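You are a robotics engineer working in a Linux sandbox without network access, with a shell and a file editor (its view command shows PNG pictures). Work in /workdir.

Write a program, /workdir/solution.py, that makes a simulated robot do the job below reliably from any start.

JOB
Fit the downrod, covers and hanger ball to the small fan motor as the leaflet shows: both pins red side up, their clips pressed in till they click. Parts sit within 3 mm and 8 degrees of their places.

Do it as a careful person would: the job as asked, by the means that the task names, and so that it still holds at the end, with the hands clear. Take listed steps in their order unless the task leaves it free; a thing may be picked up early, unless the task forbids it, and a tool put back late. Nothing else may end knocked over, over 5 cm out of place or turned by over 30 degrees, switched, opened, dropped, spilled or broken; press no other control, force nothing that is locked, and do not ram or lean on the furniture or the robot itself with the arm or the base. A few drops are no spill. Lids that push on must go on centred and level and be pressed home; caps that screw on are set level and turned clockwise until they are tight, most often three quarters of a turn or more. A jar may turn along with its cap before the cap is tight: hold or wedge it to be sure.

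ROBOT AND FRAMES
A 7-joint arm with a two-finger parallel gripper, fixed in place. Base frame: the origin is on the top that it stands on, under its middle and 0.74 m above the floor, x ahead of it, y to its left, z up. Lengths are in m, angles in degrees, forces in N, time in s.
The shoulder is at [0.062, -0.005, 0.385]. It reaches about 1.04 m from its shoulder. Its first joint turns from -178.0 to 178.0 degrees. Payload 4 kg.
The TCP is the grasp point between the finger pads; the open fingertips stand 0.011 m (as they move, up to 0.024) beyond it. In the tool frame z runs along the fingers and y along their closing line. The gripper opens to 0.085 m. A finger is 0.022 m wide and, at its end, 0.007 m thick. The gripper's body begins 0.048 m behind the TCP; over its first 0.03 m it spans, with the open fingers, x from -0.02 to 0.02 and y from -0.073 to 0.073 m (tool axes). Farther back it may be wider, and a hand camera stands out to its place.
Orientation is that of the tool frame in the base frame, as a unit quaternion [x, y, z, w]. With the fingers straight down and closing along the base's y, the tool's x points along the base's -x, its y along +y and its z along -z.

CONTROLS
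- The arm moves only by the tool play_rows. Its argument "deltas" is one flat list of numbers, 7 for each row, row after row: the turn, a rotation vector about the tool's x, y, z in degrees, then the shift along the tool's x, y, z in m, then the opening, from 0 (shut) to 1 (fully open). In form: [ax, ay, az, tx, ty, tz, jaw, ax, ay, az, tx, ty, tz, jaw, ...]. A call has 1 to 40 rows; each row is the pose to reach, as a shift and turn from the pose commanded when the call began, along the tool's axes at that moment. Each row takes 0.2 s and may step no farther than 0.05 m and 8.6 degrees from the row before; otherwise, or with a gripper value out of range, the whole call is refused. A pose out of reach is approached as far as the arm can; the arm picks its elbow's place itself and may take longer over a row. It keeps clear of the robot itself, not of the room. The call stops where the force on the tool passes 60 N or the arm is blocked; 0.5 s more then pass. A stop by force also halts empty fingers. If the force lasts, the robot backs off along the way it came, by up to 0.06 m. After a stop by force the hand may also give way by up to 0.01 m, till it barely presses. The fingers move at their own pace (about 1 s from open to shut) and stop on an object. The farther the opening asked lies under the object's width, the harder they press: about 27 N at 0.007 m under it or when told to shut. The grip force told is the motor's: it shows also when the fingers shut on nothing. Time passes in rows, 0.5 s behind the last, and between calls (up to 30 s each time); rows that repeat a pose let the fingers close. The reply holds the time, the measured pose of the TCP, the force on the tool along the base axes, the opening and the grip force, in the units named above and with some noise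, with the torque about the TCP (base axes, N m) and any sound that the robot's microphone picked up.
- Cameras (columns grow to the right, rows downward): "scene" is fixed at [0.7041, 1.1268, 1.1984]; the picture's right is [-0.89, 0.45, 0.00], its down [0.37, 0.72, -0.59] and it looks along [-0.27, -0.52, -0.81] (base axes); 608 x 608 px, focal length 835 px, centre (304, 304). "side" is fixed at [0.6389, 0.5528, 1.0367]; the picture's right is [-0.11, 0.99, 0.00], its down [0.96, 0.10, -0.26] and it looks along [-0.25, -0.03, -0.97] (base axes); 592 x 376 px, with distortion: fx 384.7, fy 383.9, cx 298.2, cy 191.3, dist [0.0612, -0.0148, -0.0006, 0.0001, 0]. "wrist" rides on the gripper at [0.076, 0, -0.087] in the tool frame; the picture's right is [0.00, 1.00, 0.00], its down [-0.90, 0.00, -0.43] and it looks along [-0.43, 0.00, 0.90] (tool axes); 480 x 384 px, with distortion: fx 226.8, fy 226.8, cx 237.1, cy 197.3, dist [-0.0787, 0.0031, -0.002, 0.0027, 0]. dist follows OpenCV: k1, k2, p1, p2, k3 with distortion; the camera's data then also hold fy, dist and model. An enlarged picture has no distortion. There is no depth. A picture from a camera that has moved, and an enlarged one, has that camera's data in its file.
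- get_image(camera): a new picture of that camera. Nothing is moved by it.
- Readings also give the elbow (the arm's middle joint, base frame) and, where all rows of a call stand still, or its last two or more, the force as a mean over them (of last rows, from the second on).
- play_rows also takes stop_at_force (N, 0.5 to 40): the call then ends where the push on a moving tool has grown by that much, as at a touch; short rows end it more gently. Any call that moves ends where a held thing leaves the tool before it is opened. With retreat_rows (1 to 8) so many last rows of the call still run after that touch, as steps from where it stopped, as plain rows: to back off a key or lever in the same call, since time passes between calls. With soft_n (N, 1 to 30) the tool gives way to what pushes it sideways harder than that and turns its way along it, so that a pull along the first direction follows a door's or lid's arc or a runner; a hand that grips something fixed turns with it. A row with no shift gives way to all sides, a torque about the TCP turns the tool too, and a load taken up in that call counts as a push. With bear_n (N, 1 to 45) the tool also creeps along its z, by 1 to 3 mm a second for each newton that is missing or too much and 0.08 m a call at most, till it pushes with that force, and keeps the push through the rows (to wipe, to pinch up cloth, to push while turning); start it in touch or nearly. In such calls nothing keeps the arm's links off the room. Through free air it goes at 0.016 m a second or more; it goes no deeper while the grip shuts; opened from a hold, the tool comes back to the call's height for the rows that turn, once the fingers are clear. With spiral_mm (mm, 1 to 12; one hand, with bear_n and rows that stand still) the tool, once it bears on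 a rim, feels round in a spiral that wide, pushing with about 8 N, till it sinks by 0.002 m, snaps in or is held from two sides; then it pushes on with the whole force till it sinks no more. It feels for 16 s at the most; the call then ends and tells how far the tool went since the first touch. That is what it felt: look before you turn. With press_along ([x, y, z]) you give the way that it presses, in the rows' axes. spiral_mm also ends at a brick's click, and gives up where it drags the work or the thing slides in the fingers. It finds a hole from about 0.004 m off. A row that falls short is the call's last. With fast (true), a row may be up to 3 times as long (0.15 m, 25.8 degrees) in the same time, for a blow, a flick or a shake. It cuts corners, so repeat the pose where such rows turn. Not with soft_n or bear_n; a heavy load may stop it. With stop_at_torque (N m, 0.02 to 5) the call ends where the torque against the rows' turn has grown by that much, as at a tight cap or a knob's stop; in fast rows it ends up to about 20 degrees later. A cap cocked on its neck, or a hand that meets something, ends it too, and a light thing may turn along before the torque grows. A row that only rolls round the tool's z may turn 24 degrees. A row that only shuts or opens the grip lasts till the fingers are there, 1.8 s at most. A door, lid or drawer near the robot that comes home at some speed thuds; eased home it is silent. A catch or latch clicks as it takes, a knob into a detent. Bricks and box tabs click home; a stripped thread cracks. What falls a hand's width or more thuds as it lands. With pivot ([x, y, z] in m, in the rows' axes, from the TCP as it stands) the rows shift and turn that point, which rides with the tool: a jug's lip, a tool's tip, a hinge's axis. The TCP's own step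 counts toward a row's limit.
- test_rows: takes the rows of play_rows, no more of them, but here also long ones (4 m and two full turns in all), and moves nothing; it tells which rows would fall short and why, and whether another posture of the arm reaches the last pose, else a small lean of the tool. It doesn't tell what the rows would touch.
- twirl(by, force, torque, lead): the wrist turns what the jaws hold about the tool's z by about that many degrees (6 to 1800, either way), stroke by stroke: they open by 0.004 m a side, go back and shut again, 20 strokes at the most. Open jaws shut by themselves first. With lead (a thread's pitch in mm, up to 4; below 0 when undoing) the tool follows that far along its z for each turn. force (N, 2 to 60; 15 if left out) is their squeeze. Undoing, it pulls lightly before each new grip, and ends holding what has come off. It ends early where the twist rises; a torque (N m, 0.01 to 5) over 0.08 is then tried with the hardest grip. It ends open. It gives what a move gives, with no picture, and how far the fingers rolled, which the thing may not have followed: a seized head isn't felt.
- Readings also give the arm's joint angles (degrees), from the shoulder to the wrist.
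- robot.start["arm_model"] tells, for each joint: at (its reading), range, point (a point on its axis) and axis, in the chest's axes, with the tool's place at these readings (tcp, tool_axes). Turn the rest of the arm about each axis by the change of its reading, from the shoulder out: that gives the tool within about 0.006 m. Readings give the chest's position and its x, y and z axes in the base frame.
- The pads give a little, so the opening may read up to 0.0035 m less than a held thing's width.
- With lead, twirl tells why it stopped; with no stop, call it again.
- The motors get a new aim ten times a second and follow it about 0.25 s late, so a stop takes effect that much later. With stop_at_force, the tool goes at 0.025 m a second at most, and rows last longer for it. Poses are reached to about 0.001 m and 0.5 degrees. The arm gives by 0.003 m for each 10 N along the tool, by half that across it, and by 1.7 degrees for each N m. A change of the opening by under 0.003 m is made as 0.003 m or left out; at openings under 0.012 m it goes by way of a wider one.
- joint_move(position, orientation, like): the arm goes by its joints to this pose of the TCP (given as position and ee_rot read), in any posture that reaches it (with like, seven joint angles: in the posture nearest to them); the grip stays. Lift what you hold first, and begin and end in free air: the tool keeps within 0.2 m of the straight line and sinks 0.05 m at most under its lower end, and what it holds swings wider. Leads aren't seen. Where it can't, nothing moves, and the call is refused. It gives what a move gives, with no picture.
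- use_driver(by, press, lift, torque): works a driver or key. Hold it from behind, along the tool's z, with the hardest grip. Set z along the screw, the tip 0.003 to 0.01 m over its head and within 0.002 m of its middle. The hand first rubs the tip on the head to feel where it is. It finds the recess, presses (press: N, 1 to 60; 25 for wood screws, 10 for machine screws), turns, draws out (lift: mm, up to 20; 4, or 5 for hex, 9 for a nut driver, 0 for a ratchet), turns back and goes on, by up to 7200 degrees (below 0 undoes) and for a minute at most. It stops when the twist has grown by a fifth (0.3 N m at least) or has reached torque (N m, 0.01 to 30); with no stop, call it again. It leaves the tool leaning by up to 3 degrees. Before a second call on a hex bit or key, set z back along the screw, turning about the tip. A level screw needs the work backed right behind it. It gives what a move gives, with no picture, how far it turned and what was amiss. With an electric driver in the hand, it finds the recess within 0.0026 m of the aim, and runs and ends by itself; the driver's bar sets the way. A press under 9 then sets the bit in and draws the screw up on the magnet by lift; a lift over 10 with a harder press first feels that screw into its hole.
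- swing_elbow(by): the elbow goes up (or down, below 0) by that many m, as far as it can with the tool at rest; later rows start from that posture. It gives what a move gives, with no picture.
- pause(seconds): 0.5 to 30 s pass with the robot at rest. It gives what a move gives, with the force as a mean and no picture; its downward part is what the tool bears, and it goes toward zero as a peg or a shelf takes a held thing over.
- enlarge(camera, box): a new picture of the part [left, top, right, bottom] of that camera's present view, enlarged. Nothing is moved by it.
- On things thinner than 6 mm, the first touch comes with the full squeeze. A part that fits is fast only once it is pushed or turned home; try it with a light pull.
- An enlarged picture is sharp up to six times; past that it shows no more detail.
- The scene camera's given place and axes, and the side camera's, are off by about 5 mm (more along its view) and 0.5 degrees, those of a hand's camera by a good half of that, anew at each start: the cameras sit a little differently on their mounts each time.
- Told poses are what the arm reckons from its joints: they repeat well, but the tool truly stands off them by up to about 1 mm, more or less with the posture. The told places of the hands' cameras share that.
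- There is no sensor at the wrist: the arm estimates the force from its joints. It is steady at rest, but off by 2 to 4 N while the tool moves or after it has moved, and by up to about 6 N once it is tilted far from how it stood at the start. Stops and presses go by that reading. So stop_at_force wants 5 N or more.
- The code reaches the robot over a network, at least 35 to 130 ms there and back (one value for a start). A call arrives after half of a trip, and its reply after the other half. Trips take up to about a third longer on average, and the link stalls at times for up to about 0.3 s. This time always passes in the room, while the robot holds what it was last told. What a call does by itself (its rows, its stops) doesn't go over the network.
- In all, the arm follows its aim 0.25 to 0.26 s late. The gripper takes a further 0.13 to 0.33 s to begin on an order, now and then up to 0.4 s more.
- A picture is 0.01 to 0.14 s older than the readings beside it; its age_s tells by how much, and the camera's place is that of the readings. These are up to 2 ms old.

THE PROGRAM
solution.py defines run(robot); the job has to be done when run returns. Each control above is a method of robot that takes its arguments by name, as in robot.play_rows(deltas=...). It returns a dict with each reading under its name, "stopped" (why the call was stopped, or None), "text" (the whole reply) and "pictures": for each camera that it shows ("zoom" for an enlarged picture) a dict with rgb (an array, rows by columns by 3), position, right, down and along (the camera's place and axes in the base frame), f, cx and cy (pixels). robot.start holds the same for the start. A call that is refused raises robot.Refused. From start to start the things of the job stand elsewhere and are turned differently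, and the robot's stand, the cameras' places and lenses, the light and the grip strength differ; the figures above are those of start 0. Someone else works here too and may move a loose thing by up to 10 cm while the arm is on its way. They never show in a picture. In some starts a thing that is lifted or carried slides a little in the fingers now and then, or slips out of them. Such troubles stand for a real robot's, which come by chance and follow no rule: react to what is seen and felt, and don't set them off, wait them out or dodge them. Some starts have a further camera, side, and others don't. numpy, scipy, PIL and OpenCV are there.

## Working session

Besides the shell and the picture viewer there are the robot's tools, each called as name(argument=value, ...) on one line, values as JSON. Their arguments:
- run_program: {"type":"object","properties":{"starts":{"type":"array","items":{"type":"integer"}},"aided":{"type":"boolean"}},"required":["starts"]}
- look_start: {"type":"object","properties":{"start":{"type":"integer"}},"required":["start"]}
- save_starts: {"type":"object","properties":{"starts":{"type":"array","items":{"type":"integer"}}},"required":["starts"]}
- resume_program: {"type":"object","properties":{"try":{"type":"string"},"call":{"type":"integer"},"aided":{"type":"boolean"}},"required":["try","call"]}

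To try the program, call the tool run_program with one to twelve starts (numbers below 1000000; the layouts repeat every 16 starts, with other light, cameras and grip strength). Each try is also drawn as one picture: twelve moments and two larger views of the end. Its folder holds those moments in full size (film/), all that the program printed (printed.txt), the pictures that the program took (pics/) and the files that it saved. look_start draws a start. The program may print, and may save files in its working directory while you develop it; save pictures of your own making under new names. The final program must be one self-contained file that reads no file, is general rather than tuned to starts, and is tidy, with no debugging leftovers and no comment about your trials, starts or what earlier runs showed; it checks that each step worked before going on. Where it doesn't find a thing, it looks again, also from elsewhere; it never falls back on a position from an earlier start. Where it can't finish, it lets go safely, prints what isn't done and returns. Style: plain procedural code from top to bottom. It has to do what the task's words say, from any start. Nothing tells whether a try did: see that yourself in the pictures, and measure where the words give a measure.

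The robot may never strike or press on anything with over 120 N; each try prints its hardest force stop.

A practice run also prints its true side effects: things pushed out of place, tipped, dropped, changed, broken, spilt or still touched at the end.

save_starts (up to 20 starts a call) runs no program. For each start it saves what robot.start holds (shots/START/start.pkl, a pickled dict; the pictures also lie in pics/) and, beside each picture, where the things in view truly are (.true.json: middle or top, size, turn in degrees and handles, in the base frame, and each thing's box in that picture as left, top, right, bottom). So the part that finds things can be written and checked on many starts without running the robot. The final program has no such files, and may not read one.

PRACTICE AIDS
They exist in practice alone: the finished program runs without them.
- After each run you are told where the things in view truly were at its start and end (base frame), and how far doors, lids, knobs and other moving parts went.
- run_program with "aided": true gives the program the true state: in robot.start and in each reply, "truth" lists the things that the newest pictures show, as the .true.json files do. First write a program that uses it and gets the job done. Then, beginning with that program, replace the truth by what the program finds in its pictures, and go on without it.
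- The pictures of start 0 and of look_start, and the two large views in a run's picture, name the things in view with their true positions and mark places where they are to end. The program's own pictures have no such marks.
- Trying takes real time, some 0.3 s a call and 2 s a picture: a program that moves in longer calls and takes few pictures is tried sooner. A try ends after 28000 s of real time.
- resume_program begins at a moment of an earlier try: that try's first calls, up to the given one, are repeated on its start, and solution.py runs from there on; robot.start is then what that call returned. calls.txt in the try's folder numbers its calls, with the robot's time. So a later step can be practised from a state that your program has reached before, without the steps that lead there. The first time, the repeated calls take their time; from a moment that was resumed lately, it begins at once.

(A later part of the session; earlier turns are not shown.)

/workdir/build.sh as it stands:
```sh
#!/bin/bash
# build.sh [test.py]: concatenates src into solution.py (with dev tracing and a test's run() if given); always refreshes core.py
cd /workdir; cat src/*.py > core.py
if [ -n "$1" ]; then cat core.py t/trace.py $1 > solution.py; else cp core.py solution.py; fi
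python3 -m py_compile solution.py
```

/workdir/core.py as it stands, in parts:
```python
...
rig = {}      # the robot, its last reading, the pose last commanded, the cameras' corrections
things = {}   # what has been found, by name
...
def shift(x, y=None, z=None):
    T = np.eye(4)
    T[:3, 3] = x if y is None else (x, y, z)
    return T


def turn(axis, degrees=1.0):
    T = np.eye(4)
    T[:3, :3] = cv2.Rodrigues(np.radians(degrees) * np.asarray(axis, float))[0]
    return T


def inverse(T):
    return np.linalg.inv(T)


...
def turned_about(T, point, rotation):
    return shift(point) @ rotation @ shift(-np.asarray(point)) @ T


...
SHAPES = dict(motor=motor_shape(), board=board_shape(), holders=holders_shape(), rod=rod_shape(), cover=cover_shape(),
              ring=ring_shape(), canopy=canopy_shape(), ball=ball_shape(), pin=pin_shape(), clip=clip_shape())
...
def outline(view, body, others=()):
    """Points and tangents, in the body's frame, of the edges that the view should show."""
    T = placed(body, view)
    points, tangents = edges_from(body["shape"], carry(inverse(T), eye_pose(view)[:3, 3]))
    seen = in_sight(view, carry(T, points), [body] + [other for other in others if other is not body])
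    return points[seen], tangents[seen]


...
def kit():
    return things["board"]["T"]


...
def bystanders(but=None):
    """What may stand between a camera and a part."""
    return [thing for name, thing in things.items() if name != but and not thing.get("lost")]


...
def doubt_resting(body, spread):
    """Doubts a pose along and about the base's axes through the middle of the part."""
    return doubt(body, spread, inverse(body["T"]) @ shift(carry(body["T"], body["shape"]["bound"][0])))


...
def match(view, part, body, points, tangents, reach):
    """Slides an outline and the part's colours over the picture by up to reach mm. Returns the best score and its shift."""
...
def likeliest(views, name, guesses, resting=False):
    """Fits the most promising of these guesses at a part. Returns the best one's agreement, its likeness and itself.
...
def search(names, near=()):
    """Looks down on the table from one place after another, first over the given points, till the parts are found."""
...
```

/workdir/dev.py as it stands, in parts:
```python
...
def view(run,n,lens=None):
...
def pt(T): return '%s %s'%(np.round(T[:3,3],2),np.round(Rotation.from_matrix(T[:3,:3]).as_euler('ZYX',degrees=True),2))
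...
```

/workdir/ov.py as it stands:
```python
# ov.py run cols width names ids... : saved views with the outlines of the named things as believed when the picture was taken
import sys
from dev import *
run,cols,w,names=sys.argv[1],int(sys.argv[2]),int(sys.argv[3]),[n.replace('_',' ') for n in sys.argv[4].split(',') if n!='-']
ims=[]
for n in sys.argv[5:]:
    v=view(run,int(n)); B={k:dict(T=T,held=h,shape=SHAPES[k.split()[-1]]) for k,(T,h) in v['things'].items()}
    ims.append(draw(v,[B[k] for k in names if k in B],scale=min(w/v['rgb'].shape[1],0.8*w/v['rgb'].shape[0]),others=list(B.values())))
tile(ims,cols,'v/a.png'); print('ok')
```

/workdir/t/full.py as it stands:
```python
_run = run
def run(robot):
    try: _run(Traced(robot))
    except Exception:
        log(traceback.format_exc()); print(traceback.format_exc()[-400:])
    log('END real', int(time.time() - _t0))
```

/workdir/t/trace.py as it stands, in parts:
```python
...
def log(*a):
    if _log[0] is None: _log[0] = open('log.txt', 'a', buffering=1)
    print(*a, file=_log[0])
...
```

```bash
cd /workdir; sed -n 1,150p src/c_vision.py
```

```text
# ---------------------------------------------------------------- fitting outlines to pictures

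def doubt(body, spread, axes=np.eye(4)):
    """Takes the body's pose as known but for this spread along and about the axes, which are given in its own frame."""
    R, p = axes[:3, :3], axes[:3, 3]
    motions = np.block([[R, np.radians(np.cross(p, R.T)).T], [np.zeros((3, 3)), R]]) * spread
    body.update(prior=body["T"].copy(), trust=inverse(motions @ motions.T))
    if body["shape"] and body["shape"].get("plain"):
        body["trust"][5, 5] += 100   # nothing shows how it is turned about its axis
    return body


def estimate(T, spread, shape=None, held=False):
    """A pose that fitting may improve. That of a held thing is given in the tool frame."""
    return doubt(dict(T=T.copy(), shape=shape, held=held), spread)


def rely_on(body, slack):
    """Takes the last fit as what is known of the pose from now on, with some slack."""
    body.update(prior=body["T"].copy(), trust=inverse(body["scatter"] + np.diag(np.square(slack))))


def camera_pose(picture):
    T = shift(1000 * np.asarray(picture["position"]))
    axes = np.column_stack([picture["right"], picture["down"], picture["along"]])
    T[:3, :3] = Rotation.from_matrix(axes).as_matrix()
    return T


def make_view(picture, camera):
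    """An undistorted picture with all that is needed to project into it."""
    f, cx, cy = picture["f"], picture["cx"] - 0.5, picture["cy"] - 0.5
    rgb = np.ascontiguousarray(picture["rgb"], np.uint8)
    if picture.get("dist") is not None:
        lens = np.array([[f, 0, cx], [0, picture.get("fy", f), cy], [0, 0, 1]])
        rgb = cv2.undistort(rgb, lens, np.asarray(picture["dist"], float), None,
                            np.array([[f, 0, cx], [0, f, cy], [0, 0, 1]]))
    soft = cv2.GaussianBlur(np.sqrt(rgb.astype(np.float32) + 8), (0, 0), 0.8)
    gx, gy = (cv2.Scharr(soft, -1, i, 1 - i) / 32 for i in (1, 0))
    told, drift = camera_pose(picture), rig["drift"].copy()
    drift[:3, 3] *= 1.5 / max(np.linalg.norm(drift[:3, 3]), 1.5)   # the arm's reckoning is never farther off
    return dict(camera=camera, rgb=rgb, gx=gx, gy=gy, f=f, centre=np.array([cx, cy]), told=told,
                grain=max(0.03, 2.5 * float(np.percentile(np.linalg.norm(gx, axis=2), 40))),
                lens=rig["lens"][camera], drift=estimate(drift, [0.7] * 3 + [0.1] * 3), links=links(rig["joints"], 14),
                tool=told @ inverse(rig["mount"]) if camera == "wrist" else rig["tool"].copy(), width=rig["width"])


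def true_tool(view):
    """Where the tool stood; the drift is what the arm's own reckoning is off by."""
    return view["tool"] @ view["drift"]["T"]


def eye_pose(view):
    return (true_tool(view) @ rig["mount"] if view["camera"] == "wrist" else view["told"]) @ view["lens"]["T"]


def project(view, points):
    local = carry(inverse(eye_pose(view)), points)
    return view["f"] * local[..., :2] / np.maximum(local[..., 2:], 1.0) + view["centre"]


def on_plane(view, pixels, height):
    """Where the rays through these pixels meet a level plane."""
    eye = eye_pose(view)
    flat = (np.asarray(pixels, float) - view["centre"]) / view["f"]
    rays = flat @ eye[:3, :2].T + eye[:3, 2]
    return eye[:3, 3] + rays * (height - eye[2, 3]) / np.minimum(rays[..., 2:], -1e-3)


def in_picture(view, pixels, border=2):
    rows, columns = view["rgb"].shape[:2]
    return np.all((pixels >= border) & (pixels <= np.array([columns, rows]) - 1 - border), axis=-1)


def sample(image, pixels):
    """Bilinear samples at a two-dimensional array of pixels."""
    return cv2.remap(image, pixels.astype(np.float32), None, cv2.INTER_LINEAR)


def placed(body, view):
    return true_tool(view) @ body["T"] if body["held"] else body["T"]


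def hidden(points, eye, shape, T):
    """Which points a shape standing at T hides from the eye."""
    back = inverse(T)
    points = carry(back, points)
    sight = carry(back, eye) - points
    rays = unit(sight)
    middle, radius = shape["bound"]
    nearest = np.sum((middle - points) * rays, axis=1)
    half = np.sqrt(np.maximum(radius ** 2 + nearest ** 2 - np.sum((middle - points) ** 2, axis=1), 0))
    first, last = np.maximum(nearest - half, 0.5), np.minimum(nearest + half, np.linalg.norm(sight, axis=1) - 25)
    meets = np.flatnonzero((half > 0) & (last > first))
    steps = first[meets, None] + (last - first)[meets, None] * np.linspace(0, 1, 70) ** 1.3
    covered = np.zeros(len(points), bool)
    covered[meets] = shape["solid"](points[meets, None] + steps[..., None] * rays[meets, None]).any(axis=1)
    return covered


def in_sight(view, points, bodies):
    """The indices of the points that lie in the picture and that neither the robot nor these bodies hide."""
    eye = eye_pose(view)[:3, 3]
    seen = np.flatnonzero(in_picture(view, project(view, points)))
    if view["camera"] == "scene":
        off_ray = np.cross(unit(points[seen] - eye)[:, None], view["links"] - eye)
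        nearer = np.linalg.norm(view["links"] - eye, axis=1) < np.linalg.norm(points[seen] - eye, axis=1)[:, None]
        seen = seen[~np.any(nearer & (np.linalg.norm(off_ray, axis=2) < 50), axis=1)]
        seen = seen[~hidden(points[seen], eye, STAND, np.eye(4))]
    hand = hand_shape(view["width"] if view["width"] > 3 else -2)   # nothing is made out through a mere slit
    for shape, pose in [(b["shape"], placed(b, view)) for b in bodies] + [(hand, true_tool(view))]:
        seen = seen[~hidden(points[seen], eye, shape, pose)]
    return seen


def outline(view, body, others=()):
    """Points and tangents, in the body's frame, of the edges that the view should show."""
    T = placed(body, view)
    points, tangents = edges_from(body["shape"], carry(inverse(T), eye_pose(view)[:3, 3]))
    seen = in_sight(view, carry(T, points), [body] + [other for other in others if other is not body])
    return points[seen], tangents[seen]


def pixels_and_normals(view, body, points, tangents):
    T = placed(body, view)
    pixels = project(view, carry(T, points))
    along = unit(project(view, carry(T, points + 0.1 * tangents)) - pixels)
    return pixels, along[:, ::-1] * [1, -1]


def pixels_per_mm(view, body):
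    return view["f"] / np.linalg.norm(carry(placed(body, view), body["shape"]["bound"][0]) - eye_pose(view)[:3, 3])


def sides(view, body):
    """How many pixels beside the outline its edges lie: a wire has two."""
    half = WIRE / 2 * pixels_per_mm(view, body)
    return (-half, half) if "wire" in body["shape"] else (0.0,)


def edge_strength(view, pixels, normals, offsets):
    """Contrast across the outline, at these offsets along each normal, in units of the picture's grain."""
    total = 0
    for aside in (-1.2, 0, 1.2):
        spots = (pixels + aside * normals[:, ::-1] * [-1, 1])[:, None] + offsets[:, None] * normals[:, None]
        total = total + sample(view["gx"], spots) * normals[:, :1, None] + sample(view["gy"], spots) * normals[:, 1:, None]
    return np.linalg.norm(total, axis=2) / (3 * view["grain"])


def nearest_edges(view, body, pixels, normals, reach):
```

```bash
cd /workdir; ./build.sh t/full.py >/dev/null; cat > t/rec2.py <<'E'
# replays marginal recognitions: python3 -m t.rec2 KIND lo hi
import sys,glob,re,os
from dev import *
K,lo,hi=sys.argv[1],float(sys.argv[2]),float(sys.argv[3]); cases=[]
for f in sorted(glob.glob('runs/0[12][0-9]_*/log.txt')):
    if int(f[5:8])<17: continue
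    L=open(f).read().split('\n')
    for i,(a,b) in enumerate(zip(L,L[1:])):
        if a.startswith('LIKELIEST') and b.startswith('RECOGNISE'):
            m=re.match(r'LIKELIEST (.*) of \d+ q ([\d.]+) colour ([\d.]+) \[(.*)\] \[(.*)\] cpu',a)
            if m[1].split()[-1]!=K or not lo<=float(m[2])*float(m[3])<hi: continue
            n=int(re.search(r'view (\d+) scene',L[i-1])[1]); run=f.split('/')[1]
            if os.path.exists(f'runs/{run}/view{n:03d}.pkl'): cases.append((run,n,m,re.search(r'(True|False) (True|False|None)',b)))
for run,n,m,r in cases:
    w=view(run,n-1); lens=rig['lens']; s=view(run,n,lens); s['drift']=w['drift']
    things.clear(); things.update({k:dict(T=T,held=h,shape=SHAPES[k.split()[-1]]) for k,(T,h) in w['things'].items()})
    p,e=np.array(m[4].split(),float),np.array(m[5].split(),float)
    T=kit()@shift(p)@turn(Z,e[0])@turn(Y,e[1])@turn(X,e[2]); things.pop(m[1],None)
    body=dict(T=T,shape=SHAPES[K],held=False)
    shares=[round(len(outline(v,body,bystanders())[0])/len(body['shape']['lines']),2) for v in (w,s)]
    nudged=[doubt_resting(dict(body,T=turned_about(T,T[:3,3],turn(Z,a))),[2,2,2,3,3,4]) for a in (-7,-3.5,0,3.5,7)]
    q,l,b=likeliest([w,s],m[1],nudged,True)
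    print(run,n,r[1],'was',m[2],m[3],p,e,'shares',shares,'-> %.2f %.2f = %.2f'%(q,l,q*l),pt(inverse(kit())@b['T']),flush=True)
E
time python3 -m t.rec2 pin 0.45 0.72
```

```text
017_start129 201 True was 0.71 0.97 [  70.2 -130.    17.2] [142.   -6.9   0.2] shares [1.17, 1.16] -> 0.93 0.97 = 0.90 [  70.41 -129.85   16.68] [139.69  -5.83  -2.25]
017_start131 204 True was 0.67 0.97 [  93.8 -148.1   15.5] [-22.6  -6.4  -1.2] shares [1.14, 1.11] -> 0.93 0.97 = 0.91 [  93.92 -148.01   15.29] [-25.22  -6.19  -1.1 ]
017_start135 23 True was 0.72 0.92 [ 202.3 -101.4   18.1] [-124.4   -6.6    0.3] shares [1.2, 1.15] -> 0.90 0.92 = 0.82 [ 202.39 -101.61   18.76] [-121.4    -6.85   -0.36]
017_start136 19 True was 0.74 0.94 [ 250.8 -195.5   10. ] [-90.1  18.1  -0.3] shares [1.16, 1.15] -> 0.88 0.94 = 0.83 [ 251.21 -195.57    9.49] [-89.67  19.6    0.04]
017_start137 19 False was 0.59 0.85 [ -31.6 -184.2   20.5] [-176.2   -7.4    6.7] shares [1.13, 1.15] -> 0.68 0.74 = 0.51 [ -30.35 -184.53   18.26] [178.77  -5.22   3.48]
017_start137 21 False was 0.60 0.90 [ -35.2 -182.2   18.6] [-177.3   -6.6    2. ] shares [0.87, 1.14] -> 0.79 0.90 = 0.71 [ -35.56 -180.66   17.62] [178.72  -5.74   0.55]
017_start137 31 True was 0.74 0.97 [ -36.7 -181.    17.2] [-177.1   -6.3    5.3] shares [1.21, 1.14] -> 0.87 0.96 = 0.83 [ -36.81 -181.22   16.21] [178.31  -5.03   3.78]
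017_start137 58 True was 0.69 0.88 [ -92.7 -195.    11.5] [-76.7   4.3  92.2] shares [1.21, 1.05] -> 0.77 0.94 = 0.73 [ -92.39 -195.41   10.64] [-75.34   3.49 -77.85]
017_start140 199 True was 0.74 0.97 [ -71.5 -127.4   16.4] [52.7 -6.6 -0.9] shares [1.14, 1.15] -> 0.95 0.97 = 0.92 [ -71.7  -127.64   16.02] [54.74 -4.52  1.74]
019_start158 21 True was 0.74 0.85 [ 253.  -184.6   16. ] [132.9 -14.1   1.6] shares [1.12, 1.14] -> 0.89 0.85 = 0.76 [ 253.55 -184.46   16.03] [137.02 -18.76   0.72]
019_start165 21 True was 0.80 0.88 [ 180.2 -203.4    8. ] [-34.6  10.9 -88.6] shares [1.18, 1.2] -> 0.82 0.91 = 0.75 [ 180.75 -203.75    6.66] [-34.41  10.67 -88.77]
019_start165 241 True was 0.78 0.88 [  87.  -155.9   15. ] [-74.4  -7.3  90.3] shares [1.1, 1.04] -> 0.93 0.96 = 0.89 [  86.93 -155.53   14.07] [-74.86  -4.28 -91.14]
019_start165 275 True was 0.88 0.80 [  81.4 -141.8   20. ] [ -1.5  89.3 142.9] shares [1.08, 1.07] -> 0.89 0.79 = 0.71 [  81.48 -141.74   19.23] [ -9.61  89.21 -45.65]
019_start165 297 True was 0.88 0.81 [  81.9 -140.6   20.1] [ -5.1  89.3 139.2] shares [1.08, 1.07] -> 0.88 0.79 = 0.70 [  81.97 -140.46   19.4 ] [-10.77  89.24 -46.41]
019_start165 350 True was 0.90 0.77 [  81.7 -140.9   20.1] [ -6.5  89.3 137.7] shares [1.09, 1.07] -> 0.90 0.78 = 0.70 [  81.76 -140.79   19.42] [-13.2   89.24 -49.06]
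019_start165 372 True was 0.88 0.80 [  81.3 -140.6   19.8] [ -5.4  89.3 138.3] shares [1.09, 1.07] -> 0.89 0.81 = 0.72 [  81.3  -140.52   18.95] [-13.75  89.19 -50.26]
019_start165 394 True was 0.89 0.78 [  81.9 -140.2   20. ] [ -7.4  89.3 136.1] shares [1.09, 1.08] -> 0.89 0.79 = 0.70 [  81.96 -140.13   19.3 ] [-13.21  89.22 -49.62]
019_start165 416 True was 0.88 0.79 [  81.6 -139.9   20. ] [ -6.9  89.2 136.7] shares [1.08, 1.08] -> 0.89 0.79 = 0.70 [  81.62 -139.83   19.17] [-11.9   89.19 -48.73]
019_start165 438 True was 0.89 0.79 [  81.2 -140.7   19.9] [ -5.8  89.3 138. ] shares [1.08, 1.07] -> 0.90 0.79 = 0.71 [  81.26 -140.54   19.03] [-12.58  89.15 -48.86]
019_start169 19 False was 0.59 0.84 [ -30.1 -185.3   21.9] [-175.7  -14.3 -177.3] shares [0.64, 0.97] -> 0.64 0.73 = 0.47 [ -32.92 -185.5    24.01] [-174.31  -16.23    1.78]
019_start169 21 False was 0.55 0.86 [ -26.5 -184.2   20.5] [-175.6  -15.4 -178.2] shares [0.68, 0.95] -> 0.61 0.87 = 0.53 [ -26.42 -184.73   20.53] [-174.71  -15.85 -178.6 ]
019_start169 30 False was 0.56 0.81 [-101.2 -196.9   14.1] [-174.8   -7.3   -2.3] shares [0.89, 1.07] -> 0.56 0.81 = 0.45 [-101.18 -196.83   13.19] [-174.7    -5.54   -4.  ]
019_start169 33 False was 0.64 0.89 [ -37.8 -180.3   17. ] [-178.    -5.9   -0. ] shares [1.18, 1.15] -> 0.86 0.88 = 0.76 [ -37.63 -180.82   16.24] [178.24  -6.46  -0.45]
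019_start169 43 True was 0.73 0.84 [ -38.8 -180.3   16.8] [-177.9  -12.1   -3.6] shares [1.09, 1.07] -> 0.80 0.90 = 0.72 [ -39.75 -180.51   17.  ] [178.08 -10.1   -2.9 ]
019_start172 217 True was 0.73 0.97 [ -71.9 -128.4   16.8] [53.4 -6.1  0. ] shares [1.14, 1.14] -> 0.95 0.97 = 0.93 [ -71.52 -128.55   15.84] [54.96 -5.02  1.23]
025_start183 180 False was 0.70 0.68 [ -17.9 -182.9    4.5] [ 6.6  0.3 98.5] shares [0.39, 0.45] -> 0.80 0.67 = 0.54 [ -18.6  -182.72    4.66] [ 0.98  0.74 97.68]
025_start183 185 True was 0.90 0.76 [ 35.2 101.9   7.7] [-29.6  -8.4 -93.1] shares [0.23, 0.0] -> 0.90 0.76 = 0.69 [ 35.3  101.81   7.65] [-29.64  -9.09 -93.46]
025_start185 19 False was 0.58 0.93 [ -35.3 -182.2   19.1] [-175.9   -7.8    1.7] shares [1.13, 1.14] -> 0.75 0.78 = 0.59 [ -35.58 -183.75   18.1 ] [178.4   -5.83   2.25]
025_start185 21 False was 0.58 0.93 [ -34.2 -182.6   21.4] [-177.8  -16.4    0. ] shares [1.13, 1.13] -> 0.60 0.89 = 0.54 [ -33.73 -183.02   21.6 ] [-177.56  -17.69    0.23]
025_start185 33 True was 0.74 0.95 [ -36.6 -181.4   18.5] [173.   -5.8   1.6] shares [1.21, 1.14] -> 0.88 0.94 = 0.83 [ -37.01 -180.76   17.13] [178.02  -6.01   2.22]
026_start188 211 True was 0.70 0.97 [ -72.6 -127.1   16.7] [52.4 -5.8  1. ] shares [1.14, 1.14] -> 0.93 0.97 = 0.91 [ -72.8  -127.25   16.52] [54.61 -4.88  1.7 ]
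026_start190 21 True was 0.78 0.89 [ 253.7 -184.3   15.3] [134.8 -17.3   1.5] shares [1.12, 1.15] -> 0.86 0.89 = 0.77 [ 253.97 -184.43   15.72] [136.92 -18.76   0.88]
026_start192 19 True was 0.69 0.91 [222.1 122.   15.2] [-139.5  -18.3   -1.3] shares [1.11, 1.0] -> 0.71 0.92 = 0.66 [221.75 121.54  15.13] [-140.17  -19.57   -2.1 ]
026_start195 21 True was 0.79 0.88 [  82.  -198.4    9.7] [ 2.2 -6.  -0.6] shares [1.12, 1.12] -> 0.77 0.87 = 0.67 [  81.98 -198.66    8.74] [ 3.42 -4.85 -3.12]
026_start195 54 True was 0.66 0.97 [ 114.8 -127.9   15.9] [-21.9  -7.1   0. ] shares [1.15, 1.09] -> 0.86 0.98 = 0.84 [ 114.84 -127.8    14.87] [-24.    -5.72  -0.49]
026_start196 197 True was 0.70 0.97 [  82.2 -155.9   16.1] [-90.2  -7.9   1.6] shares [1.14, 1.16] -> 0.91 0.97 = 0.89 [  81.77 -155.86   16.29] [-86.11  -6.78   0.93]
026_start197 231 True was 0.68 0.97 [  87.4 -155.    16.3] [-68.5  -6.5   1.7] shares [1.14, 1.11] -> 0.90 0.97 = 0.88 [  87.36 -154.93   16.17] [-65.37  -6.72   1.62]
026_start199 21 True was 0.75 0.93 [ 202.4 -100.9   17.8] [-122.6   -7.7    1. ] shares [1.19, 1.22] -> 0.89 0.93 = 0.83 [ 202.43 -100.89   17.72] [-122.13   -5.09    0.11]
027_start200 19 True was 0.64 0.98 [ 250.3 -195.5   10.9] [-90.6  13.8  -0.4] shares [1.16, 1.17] -> 0.82 0.98 = 0.81 [ 250.67 -196.5     8.83] [-88.72  19.44   0.32]
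027_start200 25 False was 0.57 0.80 [ 252.9 -195.5    6.9] [-176.9   -8.2  -92.6] shares [0.63, 0.68] -> 0.58 0.76 = 0.44 [ 252.58 -195.91    6.24] [-176.66   -8.13  -92.1 ]
027_start200 72 True was 0.68 0.94 [  65.9 -155.3   16.1] [-60.7  -6.   -0.3] shares [1.14, 1.11] -> 0.92 0.94 = 0.86 [  65.77 -155.45   15.99] [-63.85  -6.04   1.05]
027_start201 19 False was 0.59 0.91 [ -36.9 -179.7   16.2] [-176.8   -8.1    1. ] shares [1.09, 1.14] -> 0.76 0.91 = 0.69 [ -36.57 -179.85   15.25] [179.01  -6.75   0.74]
027_start201 21 False was 0.61 0.87 [ -37.  -180.1   15.7] [171.9  -4.7   1.4] shares [1.09, 1.14] -> 0.76 0.92 = 0.70 [ -36.55 -179.98   15.3 ] [178.94  -6.2    0.54]
027_start201 31 True was 0.69 0.90 [ -35.6 -181.3   18.2] [172.9  -5.5  -0.8] shares [1.22, 1.14] -> 0.86 0.90 = 0.77 [ -35.61 -180.61   16.86] [178.58  -6.18   0.55]
027_start202 26 True was 0.78 0.91 [ -81.9 -133.8   14.6] [154.8  -4.3  -1.5] shares [1.18, 1.16] -> 0.94 0.97 = 0.91 [ -79.12 -135.23   16.08] [154.78  -5.72  -0.81]
027_start204 23 False was 0.79 0.90 [208.2 120.8  17.5] [99.  -4.9 -0.2] shares [1.06, 0.87] -> 0.83 0.89 = 0.74 [207.81 121.19  15.62] [98.97 -3.89 -2.37]
027_start204 28 True was 0.71 0.98 [ -40.8 -136.5   16.2] [-1.5 -6.6  1.3] shares [1.14, 1.14] -> 0.92 0.98 = 0.90 [ -41.   -136.1    15.23] [-3.92 -6.01 -0.03]
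027_start206 21 True was 0.61 0.95 [ 253.1 -183.9   15.8] [133.7 -16.8   0.8] shares [1.11, 1.14] -> 0.85 0.95 = 0.80 [ 253.77 -184.09   14.73] [137.2  -18.08  -0.73]
029_start213 21 True was 0.79 0.88 [ 180.1 -203.1    7.5] [-34.6  11.1 -90.4] shares [1.19, 1.28] -> 0.80 0.89 = 0.71 [ 180.58 -203.24    6.19] [-34.48  11.08 -90.61]
029_start213 160 True was 0.82 0.86 [ 180.  -205.8    8. ] [-25.5   8.4 -90.9] shares [1.22, 1.11] -> 0.82 0.86 = 0.70 [ 180.41 -205.76    7.19] [-25.48   8.72 -90.29]
029_start213 167 True was 0.69 0.86 [ 184.2 -198.9   10. ] [ -7.5  -3.4 -89.6] shares [1.26, 1.06] -> 0.88 0.85 = 0.75 [ 184.17 -198.59    8.63] [ -3.46  -3.51 -90.15]
029_start214 21 True was 0.66 0.93 [  -6.2 -134.2   16.1] [156.   -4.7  -1.8] shares [0.86, 1.15] -> 0.94 0.94 = 0.88 [  -5.67 -134.89   16.01] [153.26  -5.97  -0.56]
029_start217 23 False was 0.57 0.84 [ -35.3 -185.6   20.9] [-176.9  -15.4  -89. ] shares [0.77, 1.11] -> 0.57 0.88 = 0.51 [ -34.54 -185.19   21.8 ] [-174.76  -15.28  -88.46]
029_start217 29 False was 0.57 0.88 [ -34.8 -182.2   23.6] [-176.2  -20.6  -88.7] shares [0.66, 1.1] -> 0.58 0.88 = 0.51 [ -34.16 -184.01   23.28] [-176.22  -20.42  -87.  ]
029_start217 39 True was 0.71 0.96 [ -37.5 -179.2   15.2] [-178.3   -4.5   -1.8] shares [1.17, 1.1] -> 0.84 0.94 = 0.79 [ -36.93 -180.41   14.93] [177.83  -5.75   0.67]
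029_start217 92 False was 0.79 0.89 [ -39.5 -180.3   17.3] [-178.7  -11.9    0.8] shares [0.86, 0.85] -> 0.80 0.90 = 0.72 [ -38.7  -180.67   16.81] [-179.19  -10.98    1.43]
029_start217 94 False was 0.71 0.96 [ -37.9 -179.2   15.2] [-177.8   -5.1   -0.9] shares [1.09, 1.06] -> 0.90 0.96 = 0.86 [ -37.68 -180.17   16.44] [177.27  -5.35   0.41]
029_start217 96 False was 0.73 0.95 [ -38.2 -179.5   15.7] [-177.3   -6.1   -0.2] shares [1.05, 1.01] -> 0.88 0.96 = 0.84 [ -37.71 -179.91   15.37] [179.08  -6.05   0.26]
029_start217 103 False was 0.74 0.94 [ -37.9 -179.4   15.6] [-177.9   -4.8   -1.2] shares [1.06, 1.09] -> 0.88 0.94 = 0.83 [ -37.28 -180.18   15.75] [177.58  -5.67   0.65]
029_start217 107 False was 0.72 0.71 [ -47.6 -180.     8.1] [-1.3 -6.2  9.3] shares [0.22, 0.25] -> 0.81 0.72 = 0.58 [ -48.28 -180.9     6.88] [-2.85 -3.5   7.17]
029_start217 109 False was 0.75 0.94 [ -38.1 -179.5   16. ] [-177.7   -5.    -0.9] shares [1.02, 1.09] -> 0.88 0.94 = 0.83 [ -37.33 -180.18   15.96] [177.68  -5.68   0.6 ]
029_start217 117 False was 0.74 0.69 [ -44.1 -178.8   10.2] [ -0.9 -10.1   0.6] shares [0.36, 0.2] -> 0.66 0.64 = 0.42 [ -42.64 -180.54    8.41] [-1.41 -2.34  0.5 ]
029_start220 26 True was 0.75 0.95 [ -40.7 -137.    16.2] [-1.6 -6.3 -0.5] shares [1.14, 1.14] -> 0.92 0.95 = 0.87 [ -41.01 -136.65   15.45] [-3.97 -6.02  0.45]
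029_start220 80 True was 0.67 0.95 [ -94.3 -148.3   16.1] [-143.    -6.    -2.1] shares [1.14, 1.16] -> 0.88 0.95 = 0.83 [ -94.21 -148.51   16.01] [-146.33   -6.18    0.83]
029_start222 21 False was 0.59 0.93 [ 253.4 -184.3   16. ] [134.  -16.1   0.6] shares [1.12, 1.15] -> 0.82 0.93 = 0.76 [ 253.92 -184.14   14.8 ] [137.32 -18.01  -1.14]
029_start222 32 False was 0.62 0.93 [ 253.2 -183.8   15.7] [133.7 -17.6  -0.2] shares [1.13, 1.15] -> 0.83 0.93 = 0.77 [ 253.99 -183.71   14.87] [137.19 -17.74  -1.6 ]
029_start222 35 False was 0.74 0.76 [-102.   119.1    4.5] [ 51.2   3.6 -90.7] shares [0.12, 0.11] -> 0.79 0.70 = 0.55 [-104.16  118.41    3.37] [ 44.65   2.59 -89.69]
029_start222 38 False was 0.60 0.92 [ 253.2 -183.8   16. ] [133.6 -18.3   1.2] shares [1.09, 1.16] -> 0.84 0.94 = 0.79 [ 254.22 -183.98   15.33] [137.12 -18.72   0.77]
real	4m33.373s
user	2m47.173s
sys	0m0.842s
```

```bash
cd /workdir; cat > t/rec3.py <<'E'
import sys,glob,re,os
from dev import *
out={}
for f in sorted(glob.glob('runs/0[12][0-9]_*/log.txt')):
    if int(f[5:8])<25: continue
    L=open(f).read().split('\n')
    for i,(a,b) in enumerate(zip(L,L[1:])):
        if a.startswith('LIKELIEST') and b.startswith('RECOGNISE') and re.search(r'(True|False) (True|False|None)',b)[1]=='True':
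            m=re.match(r'LIKELIEST (.*) of \d+ q ([\d.]+) colour ([\d.]+) \[(.*)\] \[(.*)\] cpu',a); K=m[1].split()[-1]
            n=int(re.search(r'view (\d+) scene',L[i-1])[1]); run=f.split('/')[1]
            w=view(run,n-1); lens=rig['lens']; s=view(run,n,lens); s['drift']=w['drift']
            things.clear(); things.update({k:dict(T=T,held=h,shape=SHAPES[k.split()[-1]]) for k,(T,h) in w['things'].items()})
            p,e=np.array(m[4].split(),float),np.array(m[5].split(),float)
            T=kit()@shift(p)@turn(Z,e[0])@turn(Y,e[1])@turn(X,e[2]); things.pop(m[1],None)
            body=dict(T=T,shape=SHAPES[K],held=False)
            sh=[round(len(outline(v,body,bystanders())[0])/len(body['shape']['lines']),2) for v in (w,s)]
            out.setdefault(K,[]).append((round(sum(sh),2),sh,run,n,m[2],p.tolist()))
for k,v in out.items():
    print(k,len(v),'median',sorted(v)[len(v)//2][0]); [print('  ',x) for x in sorted(v)[:4]]
E
time python3 -m t.rec3
```

```text
cover 49 median 2.28
   (1.8, [0.7, 1.1], '026_start191', 13, '0.81', [-4.7, -173.2, 7.9])
   (1.88, [0.9, 0.98], '026_start198', 13, '0.87', [323.0, -64.0, 7.7])
   (1.91, [0.9, 1.01], '027_start206', 13, '0.84', [297.7, -102.9, 8.0])
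   (2.0, [0.91, 1.09], '025_start187', 13, '0.88', [333.9, -101.0, 7.9])
rod 50 median 1.89
   (1.64, [0.82, 0.82], '026_start188', 15, '0.97', [172.9, 64.3, 10.4])
   (1.64, [0.82, 0.82], '027_start204', 15, '0.96', [173.3, 64.3, 10.2])
   (1.64, [0.82, 0.82], '027_start210', 15, '0.96', [173.5, 63.8, 9.9])
   (1.64, [0.82, 0.82], '029_start220', 15, '0.96', [173.2, 64.1, 9.9])
ball 51 median 2.32
   (2.0, [0.82, 1.18], '025_start182', 196, '0.92', [276.8, 54.7, 9.6])
   (2.01, [0.84, 1.17], '029_start214', 140, '0.95', [276.8, 56.4, 9.2])
   (2.03, [0.85, 1.18], '025_start185', 206, '0.91', [275.9, 56.4, 9.1])
   (2.22, [1.11, 1.11], '026_start194', 17, '0.93', [274.4, 55.6, 9.0])
pin 183 median 2.29
   (0.23, [0.23, 0.0], '025_start183', 185, '0.90', [35.2, 101.9, 7.7])
   (0.53, [0.53, 0.0], '029_start220', 214, '0.92', [101.8, -26.0, 15.8])
   (0.79, [0.79, 0.0], '029_start220', 70, '0.86', [102.7, -26.0, 17.4])
   (0.97, [0.95, 0.02], '027_start204', 55, '0.87', [118.8, 22.5, 16.1])
canopy 55 median 1.51
   (1.3, [0.79, 0.51], '025_start181', 197, '0.92', [-195.4, 38.5, 32.0])
   (1.35, [0.71, 0.64], '025_start181', 188, '0.97', [-217.0, 53.8, 8.9])
   (1.37, [0.71, 0.66], '027_start208', 203, '0.90', [-196.0, 58.1, 9.4])
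   (1.39, [0.71, 0.68], '025_start180', 24, '0.91', [-316.1, -63.2, 7.8])
ring 49 median 1.49
   (1.28, [0.55, 0.73], '025_start183', 26, '0.91', [-98.0, -199.3, 8.0])
   (1.29, [0.66, 0.63], '027_start205', 26, '0.96', [-79.0, -159.5, 8.0])
   (1.35, [0.65, 0.7], '026_start190', 26, '0.97', [-205.4, -178.7, 7.8])
   (1.36, [0.67, 0.69], '026_start193', 26, '0.97', [-159.5, -173.3, 7.5])
clip 8 median 1.23
   (0.27, [0.27, 0.0], '025_start177', 159, '0.86', [-246.2, 94.2, 8.7])
   (0.46, [0.0, 0.46], '025_start177', 184, '0.84', [-181.9, 62.1, 9.7])
   (1.0, [1.0, 0.0], '025_start177', 195, '0.99', [-81.1, -71.1, 9.2])
   (1.05, [0.99, 0.06], '025_start187', 356, '0.97', [-119.1, 59.6, 8.8])
real	1m14.235s
user	0m40.821s
sys	0m1.497s
```

```bash
cd /workdir; grep -n "^>> \|TROUBLE\|PLAN\|DONE\|RECOGNISE" runs/029_start220/log.txt | grep -v "follow_motor\|>> travel" | cut -c1-190 | tail -42
```

```text
607:>> bring_in lower clip
660:>> click_home lower clip
661:>> find_hole lower clip
673:>> press_down lower clip 2.2648999133729575
687:>> let_go lower clip
695:>> inspect_clip lower clip
715:>> press_from_above lower clip
735:>> press_down lower clip 4.5
751:TROUBLE the lower clip did not click
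752:>> recover lower clip
754:>> inspect_clip lower clip
774:>> press_from_above lower clip
794:>> press_down lower clip 4.5
813:>> inspect_clip lower clip
833:>> right_pin lower clip
834:PLAN lower pin cpu 9 ('[23.7 -0.  19.3] [180. -35. 180.]', 'w 12 cost 15', 'direct short 0 roll 0')
835:>> pick lower pin
860:>> roll_upright lower pin
878:>> slide_home lower pin
894:>> let_go lower pin
909:>> inspect_clip lower clip
929:DONE lower clip [-0.1  0.2  3.3] [-20.8  -0.2  96.6] [-3.5 -0.  -0.7]
931:PLAN ball cpu 4 ('[ 0.   0.  53.8] [  0.   0. 180.]', 'w 32 cost 0', 'direct short 0 roll 0')
932:>> pick ball
954:>> lift ball
964:>> bring_in ball
982:PLAN ball cpu 0 ('[ 0.3  0.  58.6] [-180.     0.2 -180. ]', 'w 32 cost 0', 'direct short 0 roll 0')
983:>> bring_in ball
1027:>> slide_home ball
1068:>> let_go ball
1079:DONE ball [-0.   0.2  0.6] [  0.4   0.4 194.7] [-1.4 -0.1 -0. ]
1081:PLAN upper pin cpu 6 None
1082:PLAN upper pin cpu 34 None
1083:PLAN upper pin cpu 6 None
1084:PLAN upper pin cpu 34 None
1085:>> search
1099:RECOGNISE upper pin True True [106.  -30.2  20. ] [  47.   90. -112.] cpu 2
1100:PLAN upper pin cpu 6 None
1101:PLAN upper pin cpu 31 None
1102:PLAN upper pin cpu 6 None
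1103:PLAN upper pin cpu 32 None
1104:TROUBLE there is no way to take the upper pin
```

```bash
cd /workdir; grep -n "^>> \|TROUBLE\|PLAN\|DONE\|RECOGNISE" runs/029_start220/log.txt | grep -v "follow_motor\|>> travel" | cut -c1-190 | sed -n 10,50p; sed -n 1085,1100p runs/029_start220/log.txt | cut -c1-150; rm -f v/a.png; python3 ov.py 029_start220 4 400 "upper_pin,lower_pin" 69 70 213 214
```

```text
97:>> pick rod
118:>> lift rod
128:>> bring_in rod
162:>> slide_home rod
189:>> let_go rod
199:DONE rod [-0.2  0.5  0.2] [-0.9 -0.4 90.8] [-0.2  0.  -0. ]
201:PLAN lower pin cpu 1 None
202:PLAN lower pin cpu 1 None
203:PLAN lower pin cpu 13 ('[11.5 -0.  23.2] [180.   0. 180.]', 'w 12 cost -6', 'place [133.  -70.9  16.5] [35.  -6.6  0. ]')
204:>> pick lower pin
226:>> lift lower pin
236:>> lay_down lower pin
249:>> let_go lower pin
260:RECOGNISE lower pin True True [133.1 -71.7  16.3] [35.  -6.4 -0.1] cpu 3
261:PLAN lower pin cpu 1 ('[20.9  0.  20.1] [  0.  25. 180.]', 'w 12 cost 6', 'direct short 0 roll 0')
262:>> pick lower pin
283:>> lift lower pin
293:>> bring_in lower pin
295:TROUBLE the lower pin slipped out of the fingers
296:>> recover lower pin
298:>> search
311:RECOGNISE lower pin False True [ 99.2 -34.5  16.5] [ 63.   -6.6 -90. ] cpu 3
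324:RECOGNISE lower pin True True [102.7 -25.   16.5] [63.  -6.6 -0. ] cpu 3
325:PLAN lower pin cpu 1 None
326:PLAN lower pin cpu 1 None
327:PLAN lower pin cpu 32 None
328:PLAN lower pin cpu 14 ('[  5.5 -17.1  22.7] [-90.  35. 180.]', 'w 11 cost 24', 'place [ -93.  -149.1   16.5] [-145.    -6.6   -0. ]')
329:>> pick lower pin
350:>> lift lower pin
360:>> lay_down lower pin
375:>> let_go lower pin
386:RECOGNISE lower pin True True [ -93.2 -148.9   16.5] [-145.1   -6.9    0.1] cpu 3
387:PLAN lower pin cpu 1 ('[20.9  0.  20.1] [  0.  25. 180.]', 'w 12 cost 6', 'direct short 0 roll 0')
388:>> pick lower pin
410:>> lift lower pin
420:>> bring_in lower pin
457:>> slide_home lower pin
548:>> let_go lower pin
562:DONE lower pin [-0.   0.3  1.7] [ 15.6  -0.3 106.7] [ 0.2 -0.2 -1.5]
564:PLAN lower clip cpu 7 ('[-0.  24.8 50.1] [ 90.  25. 180.]', 'w 1 cost 24', 'direct short 0 roll 0')
565:>> pick lower clip
>> search
 #535 play_  t 850.1 [ -0.2  -0.4 310.8] [ 178.6    0.3 -179.8] F [-0.2 -1.3 -1. ] w 49.9   
 #536 joint  t 852.6 [147.  -43.6 354. ] [174.9 -10.1 180. ] F [-0.8 -1.9  0.7] w 49.9   [ 36   5  -4 112   0  52   0]
 #537 pause {'seconds': 0.6} t 853.7 [146.8 -43.5 353.8] [ 174.9  -10.  -180. ] F [-0.8 -1.8  0.6] w 49.9   
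 #538 enlarge wrist
 #539 enlarge wrist
 #540 enlarge wrist
 #541 enlarge wrist
   view 212 wrist
 #542 enlarge wrist
   view 213 wrist
 #543 enlarge scene
   view 214 scene
LIKELIEST upper pin of 16 q 0.92 colour 1.00 [101.8 -26.   15.8] [62.6 -5.3  1.6] cpu 2
RECOGNISE upper pin True True [106.  -30.2  20. ] [  47.   90. -112.] cpu 2
PLAN upper pin cpu 6 None
ok
```

View /workdir/v/a.png

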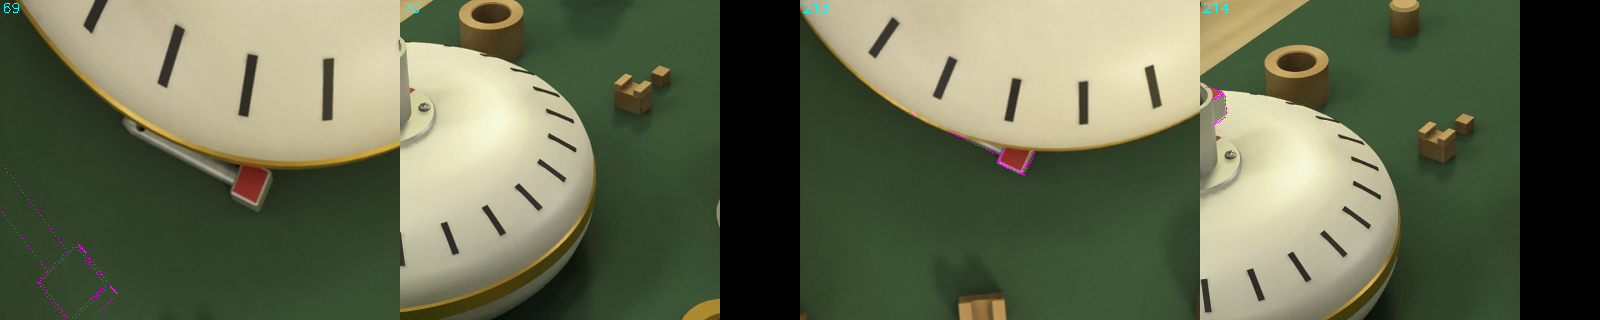

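```bash
cd /workdir; python3 - <<'E'
import glob,re
n=0;tot=0
for f in sorted(glob.glob('runs/0[12][0-9]_*/log.txt')):
    if int(f[5:8])<16 or int(f[5:8]) in (18,20,21,22,23,24,28): continue
    tot+=1
    L=open(f).read().split('\n')
    for i,l in enumerate(L):
        if l.startswith('TROUBLE') and ('slipped' in l or 'not seen in the fingers' in l):
            if any('INJECT drop' in x for x in L[i-6:i]): continue
            mv=[x for x in L[:i] if re.match(r' #\d+ (play_|joint|pause)',x)][-3:]
            pos=[(x.split()[1][:5],re.sub(' +',' ',re.search(r'\[([^\]]*)\]',x)[1]).strip()) for x in mv]
            fn=[x for x in L[:i] if x.startswith('>>')][-1]
            rec=[re.sub(' +',' ',b[10:80]) for b in L[i:i+90] if b.startswith('LIKELIEST')]
            ok=[re.sub(' +',' ',a[10:90]) for a,b in zip(L[i:i+120],L[i+1:i+121]) if b.startswith('RECOGNISE') and re.search(r'(True|False) (True|False|None)',b)[1]=='True'][:1]
            print(f[5:17],l[12:34],fn[3:14],pos[-2:],'->',ok)
print(tot)
E
```

```text
017_start130 upper clip slipped out lift upper  [('play_', '-203.2 -108.6 69.1'), ('play_', '-208.2 -108. 123.5')] -> ['upper clip of 1 q 0.92 colour 1.00 [-197.9 -117.6 15.9] [ 1.2 -2. 0.8] cpu 0']
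017_start132 upper pin slipped out  lay_down up [('pause', '313.8 96.2 82.5'), ('play_', '313.7 96.5 159.4')] -> ['upper pin of 112 q 0.80 colour 0.90 [271. 151.3 6.8] [-165.8 -6.9 -92.6] c']
017_start137 lower pin slipped out  lift lower  [('play_', '-104.8 -213.3 73.9'), ('pause', '-104.9 -213.2 73.6')] -> ['lower pin of 112 q 0.69 colour 0.88 [ -92.7 -195. 11.5] [-76.7 4.3 92.2] c']
017_start137 lower pin slipped out  lift lower  [('play_', '-57.5 -180.4 37.6'), ('play_', '-57.3 -180.3 82.5')] -> ['lower pin of 112 q 0.88 colour 0.91 [ -33.3 -205.6 9.9] [-157.5 5.4 -177.9']
019_start169 lower pin slipped out  lift lower  [('play_', '-104. -212.6 43.9'), ('play_', '-103.8 -213.1 70.')] -> ['lower pin of 112 q 0.87 colour 0.94 [-106.8 -201.1 9.3] [-78. 14.9 0.7] c']
019_start169 cover slipped out of t lift cover [('play_', '332.3 -104. 111.7'), ('play_', '332.6 -103.9 142.6')] -> ['cover of 16 q 0.90 colour 0.99 [ 344.8 -121.2 8.5] [-45.2 -0. -0. ] cpu 1']
025_start181 canopy slipped out of  bring_in ca [('pause', '-165.2 23.7 116.'), ('play_', '-165.7 23.4 334.4')] -> ['canopy of 4 q 0.92 colour 1.00 [-195.4 38.5 32. ] [-35. 52.1 -3.7] cpu 1']
025_start181 upper pin slipped out  lift upper  [('play_', '160.2 -192. 51.6'), ('play_', '159.8 -192. 56.7')] -> ['upper pin of 112 q 0.81 colour 0.93 [ 172.4 -203.1 8. ] [-19.5 8.2 -88.7] c']
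025_start182 ball slipped out of th lift ball [('play_', '273.7 55.1 76.8'), ('play_', '274.2 55. 108.2')] -> ['ball of 48 q 0.92 colour 0.97 [276.8 54.7 9.6] [153.4 0. -0.1] cpu 2']
025_start183 lower pin slipped out  slide_home  [('pause', '39.9 4.3 123.5'), ('play_', '42.5 3. 125.')] -> []
025_start183 lower pin slipped out  lay_down lo [('pause', '107.3 -123.7 82.2'), ('play_', '109.8 -121.8 65.2')] -> ['lower pin of 16 q 0.88 colour 0.97 [ 91.6 -130.6 15.9] [33.7 -5.7 -1.4] cpu 1']
026_start190 canopy slipped out of  bring_in ca [('pause', '-145. 42. 115.8'), ('play_', '-144.4 42.2 310.4')] -> ['canopy of 4 q 0.85 colour 0.96 [-183.5 36.7 29.6] [-20.1 52.5 -4. ] cpu 1']
026_start191 upper pin slipped out  lay_down up [('play_', '250.2 -183.3 189.4'), ('joint', '127.2 -150.3 168.')] -> ['upper pin of 16 q 0.95 colour 0.95 [142.6 -80.6 15.4] [-91.8 -4.8 90. ] cpu 1']
027_start204 lower pin slipped out  lay_down lo [('play_', '209.2 129.1 160.5'), ('joint', '161.3 40.8 159.7')] -> ['lower pin of 16 q 0.87 colour 0.96 [118.8 22.5 16.1] [-169.6 -5.3 179.8] cp']
027_start204 lower pin slipped out  lay_down lo [('pause', '290.4 -62.7 78.1'), ('play_', '286.1 -47.4 159.')] -> ['lower pin of 16 q 0.87 colour 0.95 [254.9 -64.9 15.9] [-69. -4.2 -89.5] cpu 3']
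027_start204 lower pin slipped out  lift lower  [('play_', '145.8 -72.1 50.7'), ('play_', '145.3 -71.5 65.2')] -> ['lower pin of 16 q 0.88 colour 0.99 [134.8 -85.2 15.5] [-30.8 -4.4 -88.6] cpu 2']
027_start204 upper pin slipped out  lift upper  [('play_', '-37. -155. 52.6'), ('play_', '-36.9 -155.2 68.3')] -> ['upper pin of 16 q 0.89 colour 0.98 [ -42.8 -154.4 15. ] [-19.4 -4.5 89.3] cp']
027_start204 upper pin slipped out  lay_down up [('pause', '-61.2 -160.8 81.'), ('play_', '-60.6 -161.4 250.')] -> []
027_start208 canopy slipped out of  bring_in ca [('pause', '-147.4 47. 115.6'), ('play_', '-147. 47.2 194.')] -> ['canopy of 10 q 0.89 colour 0.94 [-205.3 62. 9.5] [-90.1 0. 0. ] cpu 1']
027_start208 canopy slipped out of  lift canopy [('play_', '-146.4 46. 116.3'), ('pause', '-146.6 46.1 115.8')] -> ['canopy of 7 q 0.90 colour 0.93 [-196. 58.1 9.4] [-90.1 0. 0. ] cpu 1']
027_start210 canopy slipped out of  bring_in ca [('pause', '-179.4 125.1 115.6'), ('play_', '-179.6 126.1 188.8')] -> ['canopy of 16 q 0.95 colour 0.89 [-219.6 87.7 9. ] [179.9 0. -0.3] cpu 1']
029_start213 upper pin slipped out  lay_down up [('joint', '84.8 -181. 396.4'), ('joint', '71.2 -170.9 398.8')] -> ['upper pin of 16 q 0.87 colour 0.92 [ 132.4 -148.7 17. ] [ 36.4 -5.5 179.9] cp']
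029_start214 ball slipped out of th lift ball [('play_', '275.2 54.6 108.5'), ('pause', '275.5 54.4 108.2')] -> ['ball of 48 q 0.95 colour 0.94 [276.8 56.4 9.2] [150.3 0.1 -0.2] cpu 2']
029_start217 rod slipped out of the lift rod [('play_', '175.2 63.9 171.4'), ('play_', '174.7 64.1 203.1')] -> ['rod of 1 q 0.95 colour 0.96 [176.5 65.4 9.2] [24.4 -0.2 0.1] cpu 0']
029_start217 lower pin slipped out  bring_in lo [('pause', '-103.1 -211.8 73.'), ('play_', '-102.8 -212. 156.8')] -> []
029_start220 lower pin slipped out  bring_in lo [('pause', '148.1 -59.5 83.1'), ('play_', '148. -60. 203.3')] -> ['lower pin of 16 q 0.86 colour 1.00 [102.7 -26. 17.4] [60.3 -6.8 -0.3] cpu 2']
029_start223 lower pin slipped out  lift lower  [('play_', '130.1 -103.4 51.4'), ('play_', '130.4 -103.3 72.8')] -> ['lower pin of 16 q 0.89 colour 0.95 [ 116. -114.9 15.5] [27.6 -6. -1.5] cpu 2']
029_start223 lower pin slipped out  lift lower  [('play_', '131.9 -104.4 52.5'), ('play_', '131.9 -104.5 72.4')] -> ['lower pin of 16 q 0.92 colour 0.96 [ 112.6 -102.3 15.7] [ 38.8 -4.1 -87.5] cp']
72
```

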